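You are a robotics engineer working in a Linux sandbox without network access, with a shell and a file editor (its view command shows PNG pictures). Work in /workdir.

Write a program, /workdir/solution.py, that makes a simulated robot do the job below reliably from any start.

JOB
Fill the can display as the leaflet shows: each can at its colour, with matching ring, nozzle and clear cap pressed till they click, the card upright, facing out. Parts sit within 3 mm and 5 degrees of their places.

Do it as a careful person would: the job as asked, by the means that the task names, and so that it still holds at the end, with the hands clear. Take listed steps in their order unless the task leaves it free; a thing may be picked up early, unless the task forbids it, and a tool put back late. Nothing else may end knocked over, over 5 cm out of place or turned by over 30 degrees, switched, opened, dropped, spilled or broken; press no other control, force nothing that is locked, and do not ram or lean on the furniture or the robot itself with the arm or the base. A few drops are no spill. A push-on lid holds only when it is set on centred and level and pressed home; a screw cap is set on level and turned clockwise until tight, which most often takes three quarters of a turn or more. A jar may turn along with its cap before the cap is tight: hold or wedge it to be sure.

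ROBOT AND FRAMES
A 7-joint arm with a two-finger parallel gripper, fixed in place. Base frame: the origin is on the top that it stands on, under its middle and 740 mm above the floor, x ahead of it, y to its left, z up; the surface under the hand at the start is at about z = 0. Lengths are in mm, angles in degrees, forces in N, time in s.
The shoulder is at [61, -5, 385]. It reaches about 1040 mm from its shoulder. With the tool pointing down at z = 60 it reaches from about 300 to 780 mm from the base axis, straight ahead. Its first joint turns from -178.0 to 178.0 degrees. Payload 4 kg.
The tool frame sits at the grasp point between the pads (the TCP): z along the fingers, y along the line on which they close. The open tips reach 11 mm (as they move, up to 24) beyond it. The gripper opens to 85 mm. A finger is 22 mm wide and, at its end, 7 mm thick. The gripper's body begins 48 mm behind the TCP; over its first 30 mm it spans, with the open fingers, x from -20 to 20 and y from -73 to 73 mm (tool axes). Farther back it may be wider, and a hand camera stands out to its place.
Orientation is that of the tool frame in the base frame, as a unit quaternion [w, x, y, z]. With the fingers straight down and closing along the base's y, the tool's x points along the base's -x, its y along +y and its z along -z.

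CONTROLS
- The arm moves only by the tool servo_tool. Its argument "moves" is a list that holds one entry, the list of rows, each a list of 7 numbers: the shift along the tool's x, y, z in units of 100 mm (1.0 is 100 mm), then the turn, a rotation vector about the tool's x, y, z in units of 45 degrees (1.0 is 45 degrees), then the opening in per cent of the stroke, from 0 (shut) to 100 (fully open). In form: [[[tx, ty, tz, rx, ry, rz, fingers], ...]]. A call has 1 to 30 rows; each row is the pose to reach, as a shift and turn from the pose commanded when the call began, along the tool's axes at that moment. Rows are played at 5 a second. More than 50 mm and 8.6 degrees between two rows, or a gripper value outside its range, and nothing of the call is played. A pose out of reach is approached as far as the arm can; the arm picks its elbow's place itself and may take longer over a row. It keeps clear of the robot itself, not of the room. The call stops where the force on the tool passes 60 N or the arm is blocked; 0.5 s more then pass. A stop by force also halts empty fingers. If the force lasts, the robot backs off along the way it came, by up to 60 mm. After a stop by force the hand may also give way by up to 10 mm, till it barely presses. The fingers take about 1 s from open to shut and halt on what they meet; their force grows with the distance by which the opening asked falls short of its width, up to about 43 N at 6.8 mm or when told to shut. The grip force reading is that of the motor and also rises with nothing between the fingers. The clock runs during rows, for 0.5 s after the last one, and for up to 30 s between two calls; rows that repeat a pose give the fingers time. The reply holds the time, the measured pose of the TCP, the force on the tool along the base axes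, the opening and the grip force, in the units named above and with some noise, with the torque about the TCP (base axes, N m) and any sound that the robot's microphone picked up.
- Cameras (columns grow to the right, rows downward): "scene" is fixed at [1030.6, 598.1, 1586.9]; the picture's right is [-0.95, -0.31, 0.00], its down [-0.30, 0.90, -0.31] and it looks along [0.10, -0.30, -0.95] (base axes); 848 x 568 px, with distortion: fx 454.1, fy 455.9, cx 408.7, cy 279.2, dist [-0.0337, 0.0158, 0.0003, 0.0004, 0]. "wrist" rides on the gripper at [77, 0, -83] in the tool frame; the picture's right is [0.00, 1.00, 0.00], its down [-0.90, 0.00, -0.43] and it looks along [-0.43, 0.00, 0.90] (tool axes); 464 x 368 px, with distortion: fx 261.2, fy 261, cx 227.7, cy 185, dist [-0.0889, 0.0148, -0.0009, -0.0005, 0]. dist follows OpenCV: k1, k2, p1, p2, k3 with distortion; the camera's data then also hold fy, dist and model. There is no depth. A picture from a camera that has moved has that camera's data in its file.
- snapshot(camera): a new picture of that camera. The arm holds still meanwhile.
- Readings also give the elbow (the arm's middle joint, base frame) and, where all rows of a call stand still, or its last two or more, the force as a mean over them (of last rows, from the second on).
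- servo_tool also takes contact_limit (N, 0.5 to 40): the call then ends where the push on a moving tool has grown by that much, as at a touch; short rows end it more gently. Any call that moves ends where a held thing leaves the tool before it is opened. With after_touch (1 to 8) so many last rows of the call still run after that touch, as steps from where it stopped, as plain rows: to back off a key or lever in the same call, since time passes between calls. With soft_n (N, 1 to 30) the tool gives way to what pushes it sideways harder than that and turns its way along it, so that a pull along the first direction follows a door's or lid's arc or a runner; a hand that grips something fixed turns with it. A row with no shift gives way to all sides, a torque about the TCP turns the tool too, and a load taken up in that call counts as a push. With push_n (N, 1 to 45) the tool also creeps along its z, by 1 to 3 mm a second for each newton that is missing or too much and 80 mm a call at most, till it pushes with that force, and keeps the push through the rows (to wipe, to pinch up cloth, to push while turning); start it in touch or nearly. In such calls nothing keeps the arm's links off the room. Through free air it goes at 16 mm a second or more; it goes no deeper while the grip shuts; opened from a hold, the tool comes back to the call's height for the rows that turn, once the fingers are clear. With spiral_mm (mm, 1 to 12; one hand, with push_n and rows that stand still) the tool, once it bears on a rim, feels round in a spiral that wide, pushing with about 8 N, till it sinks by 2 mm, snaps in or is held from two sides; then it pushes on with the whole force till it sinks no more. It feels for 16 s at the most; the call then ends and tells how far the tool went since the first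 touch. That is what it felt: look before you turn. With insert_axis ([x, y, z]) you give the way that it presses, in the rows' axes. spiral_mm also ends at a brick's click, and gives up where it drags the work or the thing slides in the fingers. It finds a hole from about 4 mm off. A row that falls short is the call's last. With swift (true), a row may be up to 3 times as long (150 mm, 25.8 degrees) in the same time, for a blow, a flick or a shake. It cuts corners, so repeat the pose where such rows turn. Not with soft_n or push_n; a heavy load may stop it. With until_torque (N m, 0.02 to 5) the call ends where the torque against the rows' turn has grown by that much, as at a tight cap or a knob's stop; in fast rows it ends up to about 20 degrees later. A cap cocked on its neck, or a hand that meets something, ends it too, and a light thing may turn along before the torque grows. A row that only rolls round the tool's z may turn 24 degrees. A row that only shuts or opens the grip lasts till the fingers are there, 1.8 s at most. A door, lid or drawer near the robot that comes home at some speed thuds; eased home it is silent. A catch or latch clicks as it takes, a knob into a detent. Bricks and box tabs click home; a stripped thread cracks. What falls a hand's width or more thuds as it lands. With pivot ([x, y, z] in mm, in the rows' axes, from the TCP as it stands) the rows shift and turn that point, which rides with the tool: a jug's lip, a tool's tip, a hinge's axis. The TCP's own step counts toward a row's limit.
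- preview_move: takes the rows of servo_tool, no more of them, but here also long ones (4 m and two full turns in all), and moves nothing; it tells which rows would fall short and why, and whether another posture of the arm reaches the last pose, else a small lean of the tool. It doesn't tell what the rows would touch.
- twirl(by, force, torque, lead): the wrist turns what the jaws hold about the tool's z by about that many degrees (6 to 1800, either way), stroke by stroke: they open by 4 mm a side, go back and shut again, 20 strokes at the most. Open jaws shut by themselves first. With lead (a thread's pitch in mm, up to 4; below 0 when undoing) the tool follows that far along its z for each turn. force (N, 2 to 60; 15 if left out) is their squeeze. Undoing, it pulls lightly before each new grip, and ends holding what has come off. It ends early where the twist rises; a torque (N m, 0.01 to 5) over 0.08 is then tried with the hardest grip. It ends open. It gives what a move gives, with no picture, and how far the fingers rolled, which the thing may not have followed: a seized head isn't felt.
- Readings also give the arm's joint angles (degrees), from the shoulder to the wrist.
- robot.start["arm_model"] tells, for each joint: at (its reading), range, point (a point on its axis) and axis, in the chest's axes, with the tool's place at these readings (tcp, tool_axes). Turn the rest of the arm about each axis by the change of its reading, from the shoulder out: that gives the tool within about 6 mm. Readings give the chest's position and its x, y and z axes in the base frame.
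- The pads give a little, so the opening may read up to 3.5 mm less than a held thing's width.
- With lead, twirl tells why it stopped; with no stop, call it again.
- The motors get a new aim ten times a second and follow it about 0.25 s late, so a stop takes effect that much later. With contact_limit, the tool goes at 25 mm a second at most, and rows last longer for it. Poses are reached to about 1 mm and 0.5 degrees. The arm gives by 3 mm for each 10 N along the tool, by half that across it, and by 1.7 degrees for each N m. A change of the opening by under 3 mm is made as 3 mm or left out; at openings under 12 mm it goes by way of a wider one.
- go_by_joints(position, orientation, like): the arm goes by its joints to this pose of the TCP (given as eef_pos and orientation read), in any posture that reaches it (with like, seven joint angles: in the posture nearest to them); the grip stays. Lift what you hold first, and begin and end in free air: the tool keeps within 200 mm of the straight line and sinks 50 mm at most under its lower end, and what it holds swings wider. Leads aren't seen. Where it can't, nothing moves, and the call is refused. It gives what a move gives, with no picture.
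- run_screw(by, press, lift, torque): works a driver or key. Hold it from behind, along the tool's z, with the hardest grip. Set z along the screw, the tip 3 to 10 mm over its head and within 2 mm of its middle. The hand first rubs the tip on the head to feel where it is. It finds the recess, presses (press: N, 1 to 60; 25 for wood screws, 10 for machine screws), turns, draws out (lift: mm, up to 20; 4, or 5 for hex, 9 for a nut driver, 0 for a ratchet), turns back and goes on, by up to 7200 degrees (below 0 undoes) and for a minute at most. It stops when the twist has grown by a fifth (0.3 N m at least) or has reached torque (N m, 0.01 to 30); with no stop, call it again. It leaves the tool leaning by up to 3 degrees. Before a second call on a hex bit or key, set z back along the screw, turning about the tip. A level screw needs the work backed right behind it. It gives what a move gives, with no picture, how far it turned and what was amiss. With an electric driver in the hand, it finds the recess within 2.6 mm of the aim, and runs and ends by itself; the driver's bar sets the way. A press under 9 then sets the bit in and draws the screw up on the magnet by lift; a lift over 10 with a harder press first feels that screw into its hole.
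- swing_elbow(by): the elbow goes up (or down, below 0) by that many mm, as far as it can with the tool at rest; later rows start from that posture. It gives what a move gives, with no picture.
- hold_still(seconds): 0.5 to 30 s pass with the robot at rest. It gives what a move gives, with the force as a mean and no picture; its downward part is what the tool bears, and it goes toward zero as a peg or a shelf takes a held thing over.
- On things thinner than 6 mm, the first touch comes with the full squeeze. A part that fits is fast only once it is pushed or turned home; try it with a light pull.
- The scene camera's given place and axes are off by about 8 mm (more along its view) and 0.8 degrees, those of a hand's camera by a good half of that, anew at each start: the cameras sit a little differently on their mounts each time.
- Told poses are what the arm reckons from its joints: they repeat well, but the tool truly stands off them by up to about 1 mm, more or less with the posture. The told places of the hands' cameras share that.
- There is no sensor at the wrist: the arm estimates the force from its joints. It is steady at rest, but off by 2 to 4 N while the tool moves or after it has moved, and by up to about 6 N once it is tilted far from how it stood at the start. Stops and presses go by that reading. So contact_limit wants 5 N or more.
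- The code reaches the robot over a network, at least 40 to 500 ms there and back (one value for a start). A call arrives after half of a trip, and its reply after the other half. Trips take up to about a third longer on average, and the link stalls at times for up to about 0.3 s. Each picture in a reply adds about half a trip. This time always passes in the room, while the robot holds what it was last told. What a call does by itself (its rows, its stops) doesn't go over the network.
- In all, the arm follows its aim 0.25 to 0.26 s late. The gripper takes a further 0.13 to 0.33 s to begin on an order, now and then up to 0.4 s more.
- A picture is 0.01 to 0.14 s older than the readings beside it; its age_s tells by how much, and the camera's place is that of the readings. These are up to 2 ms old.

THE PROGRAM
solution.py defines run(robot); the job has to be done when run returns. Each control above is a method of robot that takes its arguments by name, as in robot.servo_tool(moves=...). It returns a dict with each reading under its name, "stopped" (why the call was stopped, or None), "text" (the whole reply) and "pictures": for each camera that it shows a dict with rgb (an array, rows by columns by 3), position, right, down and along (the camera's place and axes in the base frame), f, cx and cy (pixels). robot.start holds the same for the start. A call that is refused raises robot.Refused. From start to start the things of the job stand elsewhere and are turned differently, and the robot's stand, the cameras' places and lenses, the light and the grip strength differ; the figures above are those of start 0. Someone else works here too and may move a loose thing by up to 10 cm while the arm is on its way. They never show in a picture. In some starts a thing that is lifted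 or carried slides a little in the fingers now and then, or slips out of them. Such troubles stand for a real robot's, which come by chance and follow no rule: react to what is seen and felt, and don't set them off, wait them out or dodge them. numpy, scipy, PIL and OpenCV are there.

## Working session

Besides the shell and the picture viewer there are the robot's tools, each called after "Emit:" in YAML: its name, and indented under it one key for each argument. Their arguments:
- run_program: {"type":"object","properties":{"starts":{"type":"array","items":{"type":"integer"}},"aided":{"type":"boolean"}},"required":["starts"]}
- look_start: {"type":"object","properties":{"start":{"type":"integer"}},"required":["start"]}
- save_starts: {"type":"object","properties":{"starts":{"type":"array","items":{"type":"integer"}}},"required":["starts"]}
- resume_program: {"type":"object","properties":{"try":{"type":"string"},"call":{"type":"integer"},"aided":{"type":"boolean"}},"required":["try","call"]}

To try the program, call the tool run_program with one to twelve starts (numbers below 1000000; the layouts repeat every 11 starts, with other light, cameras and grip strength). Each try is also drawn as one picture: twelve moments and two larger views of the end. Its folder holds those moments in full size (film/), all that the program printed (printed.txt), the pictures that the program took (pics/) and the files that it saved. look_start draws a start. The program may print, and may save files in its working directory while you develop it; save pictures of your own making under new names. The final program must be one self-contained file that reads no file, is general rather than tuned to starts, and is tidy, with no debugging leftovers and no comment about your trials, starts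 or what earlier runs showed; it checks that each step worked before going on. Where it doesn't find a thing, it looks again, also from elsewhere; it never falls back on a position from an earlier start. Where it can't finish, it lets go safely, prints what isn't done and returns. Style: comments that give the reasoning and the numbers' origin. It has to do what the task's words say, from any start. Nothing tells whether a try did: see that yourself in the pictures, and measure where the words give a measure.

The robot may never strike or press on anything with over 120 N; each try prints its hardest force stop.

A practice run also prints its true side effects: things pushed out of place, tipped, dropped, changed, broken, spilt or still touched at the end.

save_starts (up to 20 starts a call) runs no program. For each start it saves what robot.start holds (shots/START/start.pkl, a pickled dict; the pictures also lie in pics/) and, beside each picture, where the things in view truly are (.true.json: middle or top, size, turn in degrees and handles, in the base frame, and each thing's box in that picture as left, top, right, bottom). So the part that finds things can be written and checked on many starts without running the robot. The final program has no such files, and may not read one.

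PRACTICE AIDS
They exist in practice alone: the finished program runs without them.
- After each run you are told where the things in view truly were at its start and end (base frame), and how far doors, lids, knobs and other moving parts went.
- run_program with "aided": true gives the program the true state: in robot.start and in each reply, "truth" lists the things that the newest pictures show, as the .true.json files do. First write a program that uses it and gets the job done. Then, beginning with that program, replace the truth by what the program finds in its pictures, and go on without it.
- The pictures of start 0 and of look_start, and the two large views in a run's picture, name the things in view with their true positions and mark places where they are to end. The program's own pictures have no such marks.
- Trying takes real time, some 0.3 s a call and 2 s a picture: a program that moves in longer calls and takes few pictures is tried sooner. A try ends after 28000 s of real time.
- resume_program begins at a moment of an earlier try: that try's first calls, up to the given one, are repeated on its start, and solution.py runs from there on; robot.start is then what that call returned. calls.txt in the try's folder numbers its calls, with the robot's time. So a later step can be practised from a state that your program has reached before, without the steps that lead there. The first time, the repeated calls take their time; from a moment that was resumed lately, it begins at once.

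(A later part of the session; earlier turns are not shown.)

```bash
cd /workdir/my; cat src/a_geometry.py src/b_things.py
```

```text
"""Fill the can display: cans, rings, nozzles, caps and last the card, in the leaflet's order.

Everything is found with the wrist camera, by laying the outlines of known shapes over its
pictures. Lengths are in mm, angles in degrees, forces in N; poses are 4x4 matrices in the base
frame, and most functions take whole stacks of them at once.
"""
import copy
import itertools

import cv2
import numpy as np
from numpy.linalg import inv, norm
from scipy.spatial.transform import Rotation

X, Y, Z = np.eye(3)
RANDOM = np.random.default_rng(0)


class Trouble(Exception):
    """A step did not work out; the message says which."""


# ---------------------------------------------------------------------------------- geometry

def pose(place=(0, 0, 0), axes=np.eye(3)):
    place, axes = np.asarray(place, float), np.asarray(axes, float)
    T = np.zeros(np.broadcast_shapes(place.shape[:-1], axes.shape[:-2]) + (4, 4))
    T[..., :3, :3], T[..., :3, 3], T[..., 3, 3] = axes, place, 1
    return T


def spin(vector):
    """The rotation matrix of a rotation vector."""
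    vector = np.asarray(vector, float)
    axes = Rotation.from_rotvec(vector.reshape(-1, 3), degrees=True).as_matrix()
    return axes.reshape(vector.shape[:-1] + (3, 3))


def about(axis, angle):
    return spin(np.multiply.outer(angle, axis))


def turn_between(A, B):
    """The rotation vector from pose A to pose B, in A's axes."""
    return Rotation.from_matrix(A[:3, :3].T @ B[:3, :3]).as_rotvec(degrees=True)


def downward(heading, lean=0):
    """Tool axes with the fingers down and the camera looking towards the heading. The lean
    swings the fingers that way too, about the line on which they close."""
    return about(Z, heading) @ about(-Y, lean) @ np.diag([-1., 1, -1])


def apply(T, points):
    return points @ np.swapaxes(T[..., :3, :3], -1, -2) + T[..., None, :3, 3]


def shifted(T, by):
    return pose(T[..., :3, 3] + by, T[..., :3, :3])


def angle_from_up(direction):
    return np.degrees(np.arccos(np.clip(direction[..., 2], -1, 1)))


def grid(*values):
    """All combinations of the given values, as one flat array for each of them."""
    return [a.ravel() for a in np.meshgrid(*values, indexing='ij')]


def climb(score, spread, x, rounds, tries):
    """Maximise a score of stacked vectors by the cross-entropy method: try a random cloud round x,
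    move to its best sixth and take that sixth's shape for the next cloud."""
    shape = np.diag(spread)
    for _ in range(rounds):
        steps = RANDOM.standard_normal((tries, len(x))) @ shape
        steps[0] = 0
        best = steps[np.argsort(-score(x + steps))[:tries // 6]]
        x = x + best.mean(0)
        shape = np.linalg.qr(np.vstack([best * .85 / len(best) ** .5, shape * .4]), mode='r')
    return x


# ------------------------------------------------------------------------------------ things
# All sizes were measured in close pictures, to about 0.3 mm. An outline is a list of
# (points, cue): a line that runs anticlockwise round a region as the eye sees it, and the cue
# (see View.edges) by which that region stands out. Eyes are given in the thing's own frame.

COLOURS = ('red', 'yellow', 'green', 'blue')
POCKET_X = dict(zip(COLOURS, (-108, -36, 36, 108)))


def rectangle(x, y, length, width, z, steps):
    corners = np.array([[-1, -1], [1, -1], [1, 1], [-1, 1], [-1, -1]]) * [length, width] / 2
    sides = [np.linspace(*corners[i:i + 2], steps[i % 2], endpoint=False) for i in range(4)]
    line = np.vstack(sides + [corners[:1]]) + [x, y]
    return np.c_[line, np.full(len(line), z)]


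def cylindrical(radius, angle, z):
    return np.stack(np.broadcast_arrays(radius * np.cos(angle), radius * np.sin(angle), z), -1)


def arc(eyes, radius, z, half=180, steps=16):
    """That part of a circle round the axis which lies within half degrees of the eye's side."""
    angles = np.radians(half * np.linspace(-1, 1, steps + 1))
    return cylindrical(radius, np.arctan2(eyes[:, 1:2], eyes[:, :1]) + angles, z)


def sleeve(eyes, r0, z0, r1, z1, ends=True):
    """The outline of a cone's wall from z0 to z1, with or without its end faces."""
    height = eyes[:, 2:]
    off_axis = np.hypot(eyes[:, :1], eyes[:, 1:2]) + 1e-9
    half = np.arccos(np.clip((r0 + (r1 - r0) * (height - z0) / (z1 - z0)) / off_axis, -1, 1))
    # An end face that is in view is bounded by its far arc, a hidden one by its near arc.
    low = 2 * half - 2 * np.pi * (ends & (height < z0))
    high = 2 * np.pi * (ends & (height > z1)) - 2 * half
    along, up = np.arange(12) / 12, np.arange(3) / 3
    angle = np.hstack([low * along - half, half + 0 * up, high * along + half, 0 * up - half, -half])
    level = np.r_[0 * along, up, 1 + 0 * along, 1 - up, 0]
    return cylindrical(r0 + (r1 - r0) * level, np.arctan2(eyes[:, 1:2], eyes[:, :1]) + angle,
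                       z0 + (z1 - z0) * level)


class Thing:
    """A rigid box or cylinder. Its frame T lies in the middle of its underside, z up through it."""
    round = False
    seated = False

    def __init__(self, name, T=None, size=None, colour=None):
        self.name, self.T, self.colour = name, T, colour
        self.size = np.array(size or self.size, float)
        self.width, self.height = self.size[1:]

    @property
    def centre(self):
        return self.T[:3, 3] + self.T[:3, 2] * self.height / 2

    @property
    def top(self):
        return apply(self.T, self.skin())[:, 2].max()

    def shows_from(self, eye):
        return norm(eye - self.centre) < 400

    def skin(self):
        """Points whose hull is the thing."""
        if self.round:
            angle, z = grid(np.radians(np.arange(0, 360, 22.5)), [0, self.height])
            return cylindrical(self.width / 2, angle, z)
        return np.stack(grid(np.linspace(-.5, .5, 7), np.linspace(-.5, .5, 3), [0, 1]), -1) * self.size

    def beyond(self, x, y, z):
        """How far points in its own frame lie outside each of its pairs of faces."""
        ends = abs(z - self.height / 2) - self.height / 2
        if self.round:
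            return np.hypot(x, y) - self.width / 2, ends
        return abs(x) - self.size[0] / 2, abs(y) - self.width / 2, ends

    def distance(self, points, T=None):
        local = apply(inv(self.T if T is None else T), points)
        beyond = np.array(self.beyond(*np.moveaxis(local, -1, 0)))
        return norm(np.maximum(beyond, 0), axis=0) + np.minimum(beyond.max(0), 0)


class Holder(Thing):
    size = (300, 105, 30)

    def outline(self, eyes):
        patches = [(rectangle(x, -21, 48, 18, 30.3, (4, 2)), colour) for colour, x in POCKET_X.items()]
        return patches + [(rectangle(0, 0, 300, 105, 30, (16, 6)), 'any')]


class Leaflet(Thing):
    """An A3 sheet that leans back by 30 degrees over a foot plate; T lies under its lower edge."""
    size = (422, 195, 268)
    SHEET = pose([0, 0, 7], about(X, 59.5))

    def outline(self, eyes):
        return [(apply(self.SHEET, rectangle(0, 150.5, 421, 301, 0, (10, 7))), 'paper')]

    def skin(self):
        x, y = grid(np.linspace(-213, 213, 15), np.linspace(0, 1, 11))
        return np.vstack([apply(self.SHEET, np.c_[x, 304 * y, 0 * y]), np.c_[x, self.width * y, 0 * y]])

    def beyond(self, x, y, z):
        return abs(x) - 211, y - self.width, z - self.height, (z - 7) * .508 - y * .862


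class Part(Thing):
    """A thing to be fitted.

    seat: its place in the holder's frame.   entry: the height over that seat where it meets its mate.
    engaged: resting no higher over the seat than this, it is in.   snaps: it needs a push.
    holds: heights for the grip, best first.   wall: the heights between which pads can bear on it.
    bearing: how much of that makes a firm grip.
    """
    round = True
    snaps = True

    def __init__(self, kind, colour=None):
        super().__init__(f'{colour} {kind}' if colour else kind, colour=colour)
        self.pocket, self.last_seen, self.shunned = colour, None, []
        self.pivot = 41 if kind == 'can' else self.height / 2       # the middle of what shows best

    @property
    def seat(self):
        return pose([POCKET_X[self.pocket], 18, self.seat_z])

    def balls(self):
        """The part as balls (x, y, z, radius), for carrying it past other things."""
        radius = self.width / 2 if self.round else 8
        x, z = grid([0] if self.round else np.linspace(-48, 48, 5),
                    np.linspace(radius * .7, self.height - radius * .7, 4))
        return np.c_[x, 0 * x, z, np.full(len(x), radius * 1.15)]


class Can(Part):
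    size = (45, 45, 125)
    seat_z, entry, engaged, snaps = 8, 22, 10, False
    holds, wall, bearing = (84, 60, 35), (2, 100), 28

    def outline(self, eyes):
        lowest = self.entry if self.seated else 3
        shoulder = sleeve(eyes, 22.5, 79, 22.5, 101)[:, 12:]
        return [(sleeve(eyes, 22.5, lowest, 22.5, 79, ends=False), self.colour),    # the label
                (arc(eyes, 22.5, 96.5, 60, 6), 'bright'),                           # over its black band
                (shoulder, 'any'), (shoulder[:, 3:-3], 'white'),
                (arc(eyes, 10.7, 117.8, steps=12), 'any')]                          # the valve cup

    def shows_from(self, eye):
        # From straight above, the shoulder hides the label.
        return super().shows_from(eye) and norm(apply(inv(self.T), eye[None])[0, :2]) > 65

    def paint(self, eyes):
        return np.hstack([arc(eyes, 22.5, z, 50, 4) for z in (28, 40, 52, 64, 74)])

    def skin(self):
        body = super().skin()
        return np.vstack([body * [1, 1, 104 / 125], body * [.5, .5, 1]])

    def beyond(self, x, y, z):
        # The last face cuts the corner off between the shoulder and the valve.
        return (*super().beyond(x, y, z), (np.hypot(x, y) - 22.5) * .8 + (z - 104) * .6)


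class Ring(Part):
    size = (39, 39, 12)
    seat_z, entry, engaged = 112.5, 21, 7
    holds, wall, bearing = (6,), (0, 11), 9

    def outline(self, eyes):
        above = eyes[:, 2:] > 6
        # Of the bore's far end, an arc shows through its near end: the shorter, the more slanting the view.
        slant = np.hypot(eyes[:, :1], eyes[:, 1:2]) / (abs(eyes[:, 2:] - 6) + 1e-9)
        half = np.degrees(np.arccos(np.minimum(slant * 12 / 23, 1))) * np.where(above, -.8, .8)
        return [(sleeve(eyes, 19.2, 0, 18.3, 11.2), self.colour),
                (arc(eyes, 11.5, 12. * above), 'any'),
                (arc(-eyes, 12.4, 12. * ~above, half, 4), self.colour),
                (arc(eyes, 19.2 - above, 11.4 * above, 60, 6), 'any')]

    def paint(self, eyes):
        return arc(eyes, 15, 12. * (eyes[:, 2:] > 6))


class Nozzle(Part):
    size = (14.8, 14.8, 16)
    seat_z, entry, engaged = 126, 7.5, 12
    holds, wall, bearing = (9,), (0, 15.5), 12

    def outline(self, eyes):
        body = sleeve(eyes, 7.5, 0, 7.5, 15.5)
        return [(body, 'white'), (body, 'any'), (arc(eyes, 7.2, 16. * (eyes[:, 2:] > 8), 80, 6), 'any')]


class Cap(Part):
    size = (46.4, 46.4, 39)
    seat_z, entry, engaged = 108.5, 34, 8
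    holds, wall, bearing = (28, 20), (0, 37), 22

    def outline(self, eyes):
        return [(sleeve(eyes, 23.1, 0, 23.1, 37.5), 'clear'),
                (arc(eyes, 21.8, 39. * (eyes[:, 2:] > 20), 70, 6), 'any')]


class Card(Part):
    """Its printed, purple face looks along its -y; the back and the edges are white."""
    size = (110, 4, 65)
    round = False
    seat_z, entry, engaged, snaps = 18, 12, 5, False
    holds, wall, bearing = (59,), (0, 65), 12

    @property
    def seat(self):
        return pose([0, -40, self.seat_z])

    def outline(self, eyes):
        face = rectangle(0, 32.5, 110, 65, 2, (6, 4))[:, [0, 2, 1]]
        side = np.sign(eyes[:, None, 1:2]) * [1, 1, 0] + Z
        return [(rectangle(0, 0, 110, 4.4, 65, (8, 1)), 'white'), (face * side, 'any')]
```

```bash
cd /workdir/my; cat src/c_armmodel.py src/d_vision.py
```

```text
# ------------------------------------------------------------------------- the arm as a model
# Links and ranges are those of robot.start['arm_model'], set out for the arm standing straight up.

SHOULDER = np.array([60, 0, 384.8])
UPPER_ARM, FOREARM, WRIST_TO_TCP = 420.8, 314.4, 309.5
JOINT_AXES = (Z, Y, -Z, Y, -Z, Y, -Z)
# The second joint stays forward, since the robot's mast stands behind the shoulder.
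JOINT_LOW = np.array([-170, -8, -170, 8, -168, -112, -168])
JOINT_HIGH = np.array([170, 122, 170, 141, 168, 112, 168])
CAMERA = pose([77, 0, -83.7], about(-Y, 25.5) @ about(Z, 90))
# The plate that carries the arm, with the round foot under it, and the arm's first link.
ROBOT = [Thing('stand', pose([30, 45, 0]), (240, 350, 100)), Thing('column', pose([60, 0, 0]), (96, 96, 440))]


def forward(joints):
    """The tool's pose, and the places of the elbow and the wrist."""
    axes, chain = np.eye(3), []
    for i, axis in enumerate(JOINT_AXES):
        axes = axes @ about(axis, joints[..., i])
        chain.append(axes[..., 2])
    elbow = SHOULDER + UPPER_ARM * chain[1]
    wrist = elbow + FOREARM * chain[3]
    return pose(wrist + WRIST_TO_TCP * chain[5], axes @ about(Z, 180)), elbow, wrist


def postures(T):
    """The two sets of joint angles (the wrist bent either way) that reach a pose with the elbow
    straight up, or NaN. They stand along the last axis but one."""
    x, y, z = np.moveaxis(T[..., :3, 3] - WRIST_TO_TCP * T[..., :3, 2] - SHOULDER, -1, 0)
    cosine = (x * x + y * y + z * z - UPPER_ARM ** 2 - FOREARM ** 2) / (2 * UPPER_ARM * FOREARM)
    bend = np.arccos(np.clip(cosine, -1, 1))
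    pitch = np.arctan2(np.hypot(x, y), z) - np.arctan2(np.sin(bend), UPPER_ARM / FOREARM + np.cos(bend))
    swing, pitch, bend = np.degrees([np.arctan2(y, x), pitch, bend])
    rest = about(-Y, pitch + bend) @ about(-Z, swing) @ T[..., :3, :3] @ about(Z, 180)
    twist = -np.degrees(np.arctan2(rest[..., 1, 2], rest[..., 0, 2]))
    roll = -np.degrees(np.arctan2(rest[..., 2, 1], -rest[..., 2, 0]))
    one = np.stack([swing, pitch, 0 * x, bend, twist, angle_from_up(rest[..., 2]), roll], -1)
    both = np.stack([one, one * [1, 1, 1, 1, 1, -1, 1] + [0, 0, 0, 0, 180, 0, 180]], -2)
    both = (both + 180) % 360 - 180
    both[((both < JOINT_LOW) | (both > JOINT_HIGH)).any(-1)] = np.nan
    return both


def strain(joints):
    """A cost for postures near a joint's end or a singularity, where straight moves and the force
    estimate go wrong. About 1 is worth avoiding; unreachable is infinite."""
    to_end = np.minimum(joints - JOINT_LOW, JOINT_HIGH - joints)
    cost = (np.maximum(1 - to_end / [20, 12, 20, 16, 40, 15, 40], 0) ** 2).sum(-1) * 2
    cost += np.maximum(1 - abs(joints[..., 5]) / 20, 0) + abs(joints[..., [4, 6]]).sum(-1) / 600
    return np.nan_to_num(cost, nan=np.inf, posinf=np.inf)


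def easiest(T):
    """The least strained posture for each pose, and its strain."""
    both = postures(T)
    cost = strain(both)
    return np.take_along_axis(both, cost.argmin(-1)[..., None, None], -2)[..., 0, :], cost.min(-1)


def knuckle(opening):
    """The y and z of a finger's inner joint: it rides on a 57.5 mm link from (13.2, -77.5) and lies
    7.5 mm outside the pad. The fingertip is 44.5 mm further along z."""
    y = opening / 2 + 7.5
    return y, (57.5 ** 2 - (y - 13.2) ** 2) ** .5 - 77.5


def fingertip(opening):
    return knuckle(opening)[1] + 44.5


def hand_balls(opening, pads=True):
    """The hand as balls (x, y, z, radius) in the tool frame."""
    y, z = knuckle(opening)
    swing = np.arctan2(z + 77.5, y - 13.2) - np.radians(55)
    elbow = np.array([30.6, -83.5]) + 31.7 * np.array([np.cos(swing), np.sin(swing)])
    joint = np.array([y + 18, z - 6.5])
    finger = [(x, *p, 8) for p in np.linspace(joint, elbow, 5) for x in (-5.5, 5.5)]
    finger += [(x, *p, 6) for p in np.linspace([y, z], [13.2, -77.5], 3)[:2] for x in (-13.5, 0, 13.5)]
    finger += [(x, y + 8, z + 2, 8) for x in (-5.5, 5.5)]
    if pads:
        finger += [(x, y - 7.5 + r, z + dz, r) for r, dz in ((3.5, 41), (4, 33), (5.5, 24), (6.5, 14))
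                   for x in (r - 11, 0, 11 - r)]
    finger = np.array(finger)
    body = [(0, -22, -72, 22), (0, 22, -72, 22), (0, 0, -72, 24), (0, -48, -85, 16), (0, 48, -85, 16),
            (0, 0, -100, 40), (0, 0, -130, 42), (0, 0, -165, 47), (0, 0, -210, 47), (0, 0, -260, 50),
            (-38, 0, -102, 26), (82, 0, -101, 22), (58, 0, -115, 20),        # plug and camera
            (56, -26, -153, 28), (56, 26, -153, 28)]                         # the arm's own camera bar
    return np.vstack([finger, finger * [1, -1, 1, 1], body])


# ------------------------------------------------------------------------------------ vision

# Weights on red, green and blue by which each tint rises into a thing, scaled so that a good edge
# gives about 0.5. A clear cap only makes what lies behind it a little bluer.
TINTS = {'red': (1, -.7, -.3), 'yellow': (.6, .6, -1.2), 'green': (-.9, 1.5, -.6),
         'blue': (-.6, -.4, 1), 'clear': (0, -4, 4), 'white': (0, -1.5, 1.5), 'paper': (1.5, -1.5, 0)}
BLURS = np.array([.8, 1.4, 2.5, 4.5])


def sample(image, pixels):
    flat = np.clip(pixels, -9, 999).astype(np.float32).reshape(-1, pixels.shape[-2], 2)
    values = cv2.remap(image, flat, None, cv2.INTER_LINEAR, borderMode=cv2.BORDER_CONSTANT)
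    return values.reshape(pixels.shape[:-1] + image.shape[2:])


class Camera:
    """What is learnt about the wrist camera: its true pose in its told one, and how the table's
    green comes out in it, as log(red / green) and log(blue / green)."""

    def __init__(self):
        self.offset = np.eye(4)
        self.table_tint = np.array([-.06, -.13])


class View:
    """One picture of the wrist camera."""

    def __init__(self, camera, picture, opening):
        self.camera, self.opening, self.rgb = camera, opening, picture['rgb']
        axes = Rotation.from_matrix(np.array([picture[k] for k in ('right', 'down', 'along')]).T)
        self.told = pose(picture['position'], axes.as_matrix())
        self.tool = self.told @ inv(CAMERA)
        self.focal = np.array([picture['f'], picture.get('fy', picture['f'])])
        self.middle = np.array([picture['cx'], picture['cy']])
        self.distortion = picture.get('dist', (0,) * 5)
        self.level = float(np.median(self.rgb[:len(self.rgb) * 5 // 8])) + 1
        self.blurred, self.held = {}, []

    @property
    def T(self):
        return self.told @ self.camera.offset

    def project(self, points):
        """Pixels of points that are given in the camera's frame."""
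        depth = np.maximum(points[..., 2], 1)
        x, y = points[..., 0] / depth, points[..., 1] / depth
        k1, k2, p1, p2, k3 = self.distortion
        r2 = np.minimum(x * x + y * y, 3)
        k = 1 + r2 * (k1 + r2 * (k2 + r2 * k3)) + 2 * (p1 * y + p2 * x)
        return np.stack([x * k + p2 * r2, y * k + p1 * r2], -1) * self.focal + self.middle

    def pixels(self, points):
        return self.project(apply(inv(self.T), points))

    def shows(self, place, within):
        return norm(place - self.T[:3, 3]) < within and bool(sample(self.unhidden(), self.pixels(place[None]))[0])

    def soft(self, blur):
        """The picture blurred, and scaled so that the median of its part above the fingers is 1."""
        if blur not in self.blurred:
            self.blurred[blur] = cv2.GaussianBlur(np.float32(self.rgb / self.level), (0, 0), blur)
        return self.blurred[blur]

    def blur_for(self, thing, mm):
        pixels = mm * self.focal[0] / norm(thing.centre - self.T[:3, 3])
        return BLURS[abs(BLURS - pixels).argmin()]

    def unhidden(self, things=()):
        """1 for the pixels that neither the hand nor any of these things covers, else 0."""
        mask = np.zeros(self.rgb.shape[:2], np.uint8)
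        mask[4:-4, 4:-4] = 1
        balls = hand_balls(self.opening)
        centres = apply(inv(self.T) @ self.tool, balls[:, :3])
        for centre, pixel, radius in zip(centres, self.project(centres), balls[:, 3]):
            if radius < 10 and centre[2] > 20:
                size = (radius + 1.5) * self.focal[0] / centre[2] + 2
                cv2.circle(mask, pixel.round().astype(int), int(size), 0, -1)
        for thing in things:
            points = apply(inv(self.T) @ thing.T, thing.skin())
            points = points[points[:, 2] > 10]
            if len(points) > 2:
                hull = cv2.convexHull(self.project(points).clip(-3000, 3000).round().astype(np.int32))
                cv2.fillConvexPoly(mask, hull, 0)
                cv2.polylines(mask, [hull], True, 0, 4)
        return mask

    def edges(self, cue, inner, outer, blur):
        """How strongly the cue rises from the outer to the inner pixels. Tints are compared
        cross-wise, not as ratios: shadows then count for nothing, and yet the measure is linear in
        the mix of two colours, so that it peaks right on a blurred edge."""
        a, b = sample(self.soft(blur), inner), sample(self.soft(blur), outer)
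        light_a, light_b = a.mean(-1), b.mean(-1)
        light = light_a - light_b
        tint = a * light_b[..., None] - b * light_a[..., None]
        if cue == 'bright':
            return light
        if cue == 'any':
            return np.sqrt(2 * (tint * tint).sum(-1) + light * light / 4)
        return tint @ np.float32(TINTS[cue]) + light * .4 * (cue in ('white', 'paper'))

    def trace(self, thing, poses, blur, mask, steady=False):
        """For the pieces of a thing's outline at poses in the camera's frame: the cue, its strength,
        the pieces' lengths in pixels and whether they show. When steady, the first pose settles the
        last two for all, so that no pose gains by creeping out of cover or towards the camera."""
        eyes = -(poses[:, None, :3, 3] @ poses[:, :3, :3])[:, 0]
        for line, cue in thing.outline(eyes):
            pixels = np.float32(self.project(apply(poses, line)))
            step, middle = np.diff(pixels, axis=1), (pixels[:, 1:] + pixels[:, :-1]) / 2
            length = np.hypot(step[..., 0], step[..., 1]) + 1e-6
            inward = step[..., ::-1] * np.float32([blur, -blur]) / length[..., None]
            rows = slice(1 if steady else None)
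            yield (cue, self.edges(cue, middle + inward, middle - inward, blur),
                   np.minimum(length[rows], 25), sample(mask, middle[rows]))

    def match(self, *how):
        """How well the outline lies on edges. Through asinh, a miss costs its square near an edge
        whatever the contrast, and a piece that finds no edge costs a bounded amount."""
        return sum((np.arcsinh(strength / .08) * length * shows).sum(1)
                   for _, strength, length, shows in self.trace(*how))

    def tints(self, points):
        """At these places: log(red / green) and log(blue / green) less the table's, and the light."""
        rgb = (sample(self.soft(BLURS[0]), self.pixels(points)) * self.level + 8) / 255
        return (np.log(rgb[..., 0] / rgb[..., 1]) - self.camera.table_tint[0],
                np.log(rgb[..., 2] / rgb[..., 1]) - self.camera.table_tint[1], rgb.mean(-1))


def peak(value, middle, width):
    return np.exp(-.5 * ((value - middle) / width) ** 2)


def likeness(kind, red, blue, light):
    """How much charts of View.tints look like a kind of surface, from 0 to about 1. The middles and
    widths are those of the tints of each surface, in light and in shade."""
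    def over_surroundings(chart, scale):
        # A median keeps the boards' edges, so they don't stand out as a blur would make them.
        levels = np.uint8(np.clip(chart * scale + 128, 0, 255))
        return (np.float32(levels) - cv2.medianBlur(levels, 31)) / scale

    if kind in COLOURS:
        hue = np.degrees(np.arctan2(blue - .04, red - .1))
        middle, width, grey = {'red': (-3, 25, .25), 'yellow': (-80, 18, .33), 'green': (-130, 25, .22),
                               'blue': (120, 35, .13)}[kind]
        strong = np.clip((np.hypot(blue - .04, red - .1) - grey) / .2, 0, 1)
        return strong * peak((hue - middle + 180) % 360, 180, width)
    if kind == 'table':
        return peak(red, 0, .045) * peak(blue, 0, .06) * (light > .2) * (light < .88)
    if kind == 'wood':
        return peak(red, .27, .11) * peak(blue, -.23, .09)
    if kind == 'white':
        return np.clip(over_surroundings(np.log(light) + blue, 100) / .4, 0, 1) * peak(blue, .04, .15)
    return np.clip(over_surroundings(blue, 300) / .05, -.5, 1)


def chart_points(z, middle=(430, 50), half=(660, 930), step=3):
    """A level grid of places. By default it spans all that the arm can reach."""
    x, y = np.meshgrid(*(np.arange(m - h, m + h, step) for m, h in zip(middle, half)), indexing='ij')
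    return np.stack([x, y, np.full(x.shape, float(z))], -1)


def chart(views, kind, points, hidden_by=()):
    """The likeness of places to a kind of surface, as a mean over the views that show them. Only
    what really lies at the grid's height falls on the same place in all views."""
    total, weight = np.zeros((2,) + points.shape[:2])
    for view in views:
        shows = sample(view.unhidden(hidden_by), view.pixels(points))
        if shows.any():
            nearness = shows * (500 / norm(points - view.T[:3, 3], axis=-1)) ** 2
            total += nearness * likeness(kind, *view.tints(points))
            weight += nearness
    return total / (weight + .15)


def summits(values, points, blur, floor, count):
    """The places of the highest local maxima of a chart."""
    values = cv2.GaussianBlur(values, (0, 0), blur / (points[1, 0, 0] - points[0, 0, 0]))
    found = (values == cv2.dilate(values, np.ones((7, 7)))) & (values > floor)
    return points[found][np.argsort(-values[found])[:count]]


def on_surface(places, yaws):
    return pose(places, about(Z, yaws))
```

```bash
cd /workdir/my; cat src/e_scene.py
```

```text
# ------------------------------------------------------------------------------ what is where

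BOARD_HEIGHT = 8
SLIDE = np.array([1, 1, 0, 0, 0, .3])       # how a thing may be off that stands flat: x, y and yaw
PRESENT = .40                               # real parts give 0.6 to 1 in Scene.presence, bare places 0.2


def turned_over(T, part):
    return T @ pose(2 * part.pivot * Z, about(Y, 180))


class Scene:
    """The things of the job and their surroundings. A thing whose T is None is lost, or in the hand."""

    def __init__(self):
        self.camera = Camera()
        self.table, self.boards = None, []
        self.leaflet, self.holder, self.card = Leaflet('leaflet'), Holder('holder'), Card('card')
        self.parts = [Can('can', c) for c in COLOURS] + [Ring('ring', c) for c in COLOURS]
        self.parts += [Nozzle('nozzle') for _ in COLOURS] + [Cap('cap') for _ in COLOURS] + [self.card]

    def known(self, but=()):
        return [t for t in (self.leaflet, self.holder, *self.parts) if t.T is not None and t not in but]

    def opaque(self, but=()):
        return [t for t in self.known(but) if not isinstance(t, Cap)]

    def stack(self, pocket):
        return [p for p in self.parts if p.seated and p.pocket == pocket]

    def display(self):
        return [self.holder] + [p for p in self.parts if p.seated]

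    def home(self, part):
        """Where a part belongs: in the holder, or on its can as that really stands in its pocket."""
        T = self.holder.T @ part.seat
        for can in self.stack(part.pocket)[:1]:
            T[:2, 3] = can.T[:2, 3]
        return T

    def inside_table(self, places):
        """How far places lie inside the table's edge."""
        sides = np.roll(self.table, -1, 0) - self.table
        inward = sides[:, ::-1] * [-1, 1] / norm(sides, axis=1)[:, None]
        return (places[..., :2] @ inward.T - (self.table * inward).sum(1)).min(-1)

    def floor(self, places):
        """The height of the table or board under places."""
        height = np.zeros(places.shape[:-1])
        for board in self.boards:
            height[board.distance(places * [1, 1, 0] + 4 * Z) < 0] = BOARD_HEIGHT
        return height

    # -- laying outlines over pictures

    def masks(self, thing, views):
        # All views look down, so only what reaches higher than a thing can hide it.
        cover = [t for t in self.opaque([thing]) if t.top > thing.top + 2]
        return [view.unhidden(cover + [h for h in view.held if h.original is not thing]) for view in views]

    def scorer(self, things, views):
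        """A function that scores poses of the first thing, the others riding with it, at a blur in mm."""
        looks = [(view, thing, mask, inv(things[0].T) @ thing.T)
                 for thing in things for view, mask in zip(views, self.masks(thing, views))
                 if sample(mask, view.pixels(apply(thing.T, thing.skin() * 1.2))).any()]

        def score(poses, mm):
            return sum((view.match(thing, inv(view.T) @ poses @ relative, view.blur_for(thing, mm), mask, mm < 2)
                        for view, thing, mask, relative in looks), np.zeros(len(poses)))
        return score

    def fit(self, things, views, spread, axes=np.eye(3), doubt=None):
        """Move things, as one body, to where the views show them, and return the score. Spread tells how
        far they may be off along and about the axes; doubt, where given, what is likely."""
        start, middle, score = things[0].T, things[0].centre, self.scorer(things, views)
        spread = np.array(spread, float) + 1e-6
        doubt = 2 * spread if doubt is None else np.array(doubt, float) + 1e-6

        def poses(x):
            return pose(middle + x[..., :3] @ axes.T, spin(x[..., 3:] @ axes.T)) @ shifted(start, -middle)

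        x, reach = np.zeros(6), spread[:3].max()
        for share in (1, .4, .15, .05):
            # One standard deviation costs as much as a quarter of a pixel's miss on a small part.
            x = climb(lambda x: score(poses(x), reach * share) - 3 * np.log1p((x / doubt) ** 2).sum(1),
                      spread * share, x, 5, 24 * (spread > 1e-3).sum())
            if reach * share < .5:
                break
        move = poses(x) @ inv(start)
        for thing in things:
            thing.T = move @ thing.T
        return score(things[0].T[None], 1.5)[0]

    def presence(self, thing, views):
        """The share of a thing's visible outline that has an edge of the right kind, and how much of
        the outline is visible, in whole outlines."""
        found = visible = shares = 0
        paint = []
        for view, mask in zip(views, self.masks(thing, views)):
            pieces = [(strength, length, shows) for cue, strength, length, shows
                      in view.trace(thing, (inv(view.T) @ thing.T)[None], BLURS[1], mask) if cue in TINTS]
            strength, length, shows = (np.hstack(p) for p in zip(*pieces))
            found += (np.clip(strength / .1, -1, 1) * length * shows).sum()
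            visible += (length * shows).sum()
            shares += (length * shows).sum() / length.sum()
            if thing.colour:
                points = apply(thing.T, thing.paint(apply(inv(thing.T), view.T[None, :3, 3]))[0])
                shown = sample(mask, view.pixels(points)) > 0
                paint += list(likeness(thing.colour, *view.tints(points))[shown])
        # Print and glare take up much of a label, but a ring can't pass for a can.
        painted = min(np.mean(paint) / .4, 1) if paint else 1
        return painted * found / max(visible, 1), shares

    def gone(self, thing, views):
        """Whether the last of the views that has a clear sight of a thing's place shows it empty."""
        for view in views[::-1]:
            present, visible = self.presence(thing, [view])
            if visible > .6 and thing.shows_from(view.T[:3, 3]):
                return present < PRESENT * .6
        return False

    def best_start(self, thing, views, starts, mm, count=1):
        thing.T = starts[len(starts) // 2]
        masks = [view.unhidden(self.opaque([thing])) for view in views]
        scores = sum(view.match(thing, inv(view.T) @ starts, view.blur_for(thing, mm), mask)
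                     for view, mask in zip(views, masks))
        return starts[np.argsort(-scores)[:count]]

    def choose(self, thing, views, starts, spread):
        """Fit the thing from each start and keep the best."""
        results = []
        for thing.T in starts:
            score = self.fit([thing], views, spread)
            # In doubt, as for a nozzle seen from afar, standing is the likelier.
            results.append((score - abs(score) * .03 * (thing.T[2, 2] < .7), thing.T))
        score, thing.T = max(results, key=lambda result: result[0])
        return score

    # -- the surroundings

    def find_table(self, views):
        points = chart_points(0, step=6)
        for _ in range(2):
            green = cv2.blur(chart(views, 'table', points), (3, 3))
            count, labels, stats, _ = cv2.connectedComponentsWithStats(np.uint8(green > .25))
            large = np.isin(labels, 1 + np.flatnonzero(stats[1:, cv2.CC_STAT_AREA] > 400))
            if not large.any():
                raise Trouble('the table is not in view')
            tints = np.hstack([view.tints(points[large]) for view in views])
            self.camera.table_tint += np.median(tints[:2, likeness('table', *tints) > .05], axis=1)
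        self.table = np.float64(cv2.convexHull(np.float32(points[large][:, :2]))[:, 0])

    def find_leaflet(self, views):
        """Its lower edge is somewhere on the border of the bare table or boards, with table under its foot."""
        points = chart_points(0, step=6)
        bare = cv2.GaussianBlur(chart(views, 'table', points) + chart(views, 'wood', points), (0, 0), 2)
        back = -np.stack(np.gradient(bare), -1)
        border = (norm(back, axis=-1) > .06) & (abs(bare - .4) < .2)
        starts = on_surface(points[border], np.degrees(np.arctan2(-back[border, 0], back[border, 1])))
        starts = starts[self.inside_table(apply(starts, 90 * Y[None])[:, 0]) > 0]
        self.choose(self.leaflet, views, self.best_start(self.leaflet, views, starts, 12, 5), 12 * SLIDE * [1, 1, 1, 1, 1, .6])
        self.fit([self.leaflet], views, 3 * SLIDE)

    def find_holder(self, views):
        """Any two of its coloured patches, at the right distance, give a guess."""
        holder, points, guesses = self.holder, chart_points(30), []
        riders = self.display()[1:]
        hidden_by = self.opaque([holder] + riders)
        patches = {c: summits(chart(views, c, points, hidden_by), points, 7, .1, 8) for c in COLOURS}
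        for first, second in itertools.combinations(COLOURS, 2):
            for a, b in itertools.product(patches[first], patches[second]):
                if abs(norm(b - a) - (POCKET_X[second] - POCKET_X[first])) < 25:
                    guess = on_surface((a + b) / 2, np.degrees(np.arctan2(*(b - a)[1::-1])))
                    guesses.append(guess @ pose([-(POCKET_X[first] + POCKET_X[second]) / 2, 21, -30]))
        old = holder.T
        if guesses:
            self.choose(holder, views, self.best_start(holder, views, np.array(guesses), 6, 3), 6 * SLIDE)
        if not guesses or self.presence(holder, views)[0] < PRESENT:
            holder.T = old
            return False
        for part in riders:
            part.T = holder.T @ inv(old) @ part.T
        return True

    def calibrate(self, views):
        """Find the camera's true seat on the hand, as that with which all views agree on the holder."""
        holder, x = self.holder, np.zeros(9)
        start, masks = holder.T, self.masks(holder, views)
        doubt = np.array([4, 4, 4, .5, .5, .5])             # the stated error of the camera's mount

        def poses(x):
            return pose(x[..., :3], spin(x[..., 3:6])), start @ on_surface(x[..., 6:] * [1, 1, 0], x[..., 8])

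        def score(x):
            offset, T = poses(x)
            return sum(view.match(holder, inv(view.told @ offset) @ T, blur, mask, blur < 2)
                       for view, mask in zip(views, masks)) - 6 * ((x[:, :6] / doubt) ** 2).sum(1)

        for blur, share in zip(BLURS[[3, 2, 1, 0, 0]], (1, .6, .3, .12, .05)):
            x = climb(score, share * np.r_[doubt, 3, 3, 1], x, 10, 200)
        self.camera.offset, holder.T = poses(x)

    def find_boards(self, views):
        points = chart_points(BOARD_HEIGHT)
        wood = (chart(views, 'wood', points, self.opaque()) > .3) & (self.inside_table(points) > -10)
        wood = cv2.morphologyEx(np.uint8(wood), cv2.MORPH_OPEN, np.ones((3, 3)))
        count, labels, stats, _ = cv2.connectedComponentsWithStats(wood)
        self.boards = []
        for label in 1 + np.flatnonzero(stats[1:, cv2.CC_STAT_AREA] > 1000):
            middle, size, yaw = cv2.minAreaRect(np.float32(points[labels == label][:, :2]))
            self.boards.append(Thing('board', on_surface([*middle, 0], yaw), (*np.add(size, 3), BOARD_HEIGHT)))

    # -- the loose parts

    def rests(self, part, place):
        """Poses in which a part may rest at a place: standing, and for the tall ones lying."""
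        foot = place * [1, 1, 0] + self.floor(place[None])[0] * Z
        if part is self.card:
            return on_surface(foot, np.arange(0, 180, 10))
        lying = pose(foot + part.width / 2 * Z, about(Z, np.arange(0, 360, 30)) @ about(Y, 90))
        lying = lying @ pose(-part.pivot * Z)
        return np.vstack([pose(foot)[None], lying[:0 if isinstance(part, Ring) else None]])

    def locate(self, part, views, place, within, guess=None):
        """Fit a part in whatever way it rests near a place, and return the score."""
        rests = self.rests(part, place)
        shifts = np.stack(grid(*[np.linspace(-within, within, 7)] * 2, [0]), -1)
        kinds = [rests] if part is self.card else [rests[:1], rests[1:]]
        starts = [self.best_start(part, views, shifted(kind[:, None], shifts).reshape(-1, 4, 4), within / 4)[0]
                  for kind in kinds if len(kind)]
        starts += [turned_over(start, part) for start in starts[1:]] + ([] if guess is None else [guess])
        reach = max(within / 4, 2)
        spread = [2 * reach, 2 * reach, 0, 0, 0, 5] if part is self.card else [reach, reach, 2, 6, 6, 6]
        return self.choose(part, views, starts, spread)

    def settle(self, part, views):
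        """A part that seems to stand or lie nearly flat does so exactly: fit it again that way."""
        tilt = angle_from_up(part.T[:3, 2])
        flat = 90 * round(tilt / 90)
        if abs(tilt - flat) > (25 if isinstance(part, Nozzle) else 6 if flat != 90 else 3):
            return
        axis = np.cross(Z, part.T[:3, 2] + 1e-9 * X)
        axes = about(axis / norm(axis), flat - tilt) @ part.T[:3, :3]
        lift = (part.width if flat == 90 else part.height) / 2
        floors = np.array([0, BOARD_HEIGHT])
        misses = abs(part.centre[2] - lift - floors)
        best = (misses + 3 * (floors != self.floor(part.centre[None]))).argmin()
        if misses[best] < 5:
            part.T = pose([*part.centre[:2], floors[best] + lift], axes) @ pose(-part.height / 2 * Z)
            self.fit([part], views, [1.5, 1.5, 0, 0, 0, 2 * (flat == 90 or not part.round)])

    def face_card(self, views):
        """Turn the card's frame so that -y is its purple side, which has far less green than the white one."""
        points, votes = apply(self.card.T, np.stack(grid(np.linspace(-40, 40, 9), [0], [25, 35, 45]), -1)), 0
        for view, mask in zip(views, self.masks(self.card, views)):
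            red, blue, _ = view.tints(points)
            shows, eye = sample(mask, view.pixels(points)), apply(inv(self.card.T), view.T[None, :3, 3])[0]
            if abs(eye[1]) > .15 * norm(eye):
                votes += (shows * np.clip(red + blue - .3, -.15, .15)).sum() * eye[1] / norm(eye) ** 2
        if votes > 0:
            self.card.T = self.card.T @ pose(axes=about(Z, 180))

    def find(self, part, views):
        """Search the views for a part, and for its lost twins; tell whether it was found."""
        twins = [p for p in self.parts if p.name == part.name and p.T is None and p is not part]
        kind, z, blur, within = {Can: (part.colour, 35, 12, 24), Ring: (part.colour, 14, 12, 10),
                                 Nozzle: ('white', 18, 4, 6), Cap: ('clear', 28, 12, 12),
                                 Card: ('white', 70, 3, 30)}[type(part)]
        part.T, points, found = None, chart_points(z), []
        hidden_by = self.opaque() + ROBOT
        values = chart(views, kind, points, hidden_by) * (self.inside_table(points) > 15)
        masks = [view.unhidden(hidden_by) for view in views]
        for place in summits(values, points, blur, .12, 5 + 3 * len(twins) + 5 * (part is self.card)):
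            showing = [view for view, mask in zip(views, masks) if sample(mask, view.pixels(place[None]))[0]]
            nearest = sorted(showing, key=lambda view: norm(view.T[:3, 3] - place))[:4]
            if len(nearest) > 1:
                score = self.locate(part, nearest, place, within)
                present, visible = self.presence(part, nearest)
                if present > PRESENT and visible > 1.1 and self.inside_table(part.centre) > 10:
                    found.append((present ** 2 * score, part.T, nearest))
                self.report_candidate(part, place, score, present, visible)
        part.T, waiting = None, [part] + twins
        for _, T, nearest in sorted(found, key=lambda f: -f[0]):
            centre = apply(T, part.height / 2 * Z[None])
            if waiting and all(t.distance(centre)[0] > part.width / 5 for t in self.known() + ROBOT):
                waiting[0].T = T
                self.settle(waiting.pop(0), nearest)
        if part is self.card and part.T is not None:
            self.face_card(views)
        return part.T is not None

    def find_parts(self, views):
        """Find all parts afresh: the tall ones first, since they hide others and could pass for rings."""
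        for part in self.parts:
            part.T = None
        for group in (self.parts[:4] + [self.card], self.parts[4:-1]):
            for part in {part.name: part for part in group}.values():
                self.find(part, views)
            self.find_boards(views)

    def report_candidate(self, *a):
        pass
```

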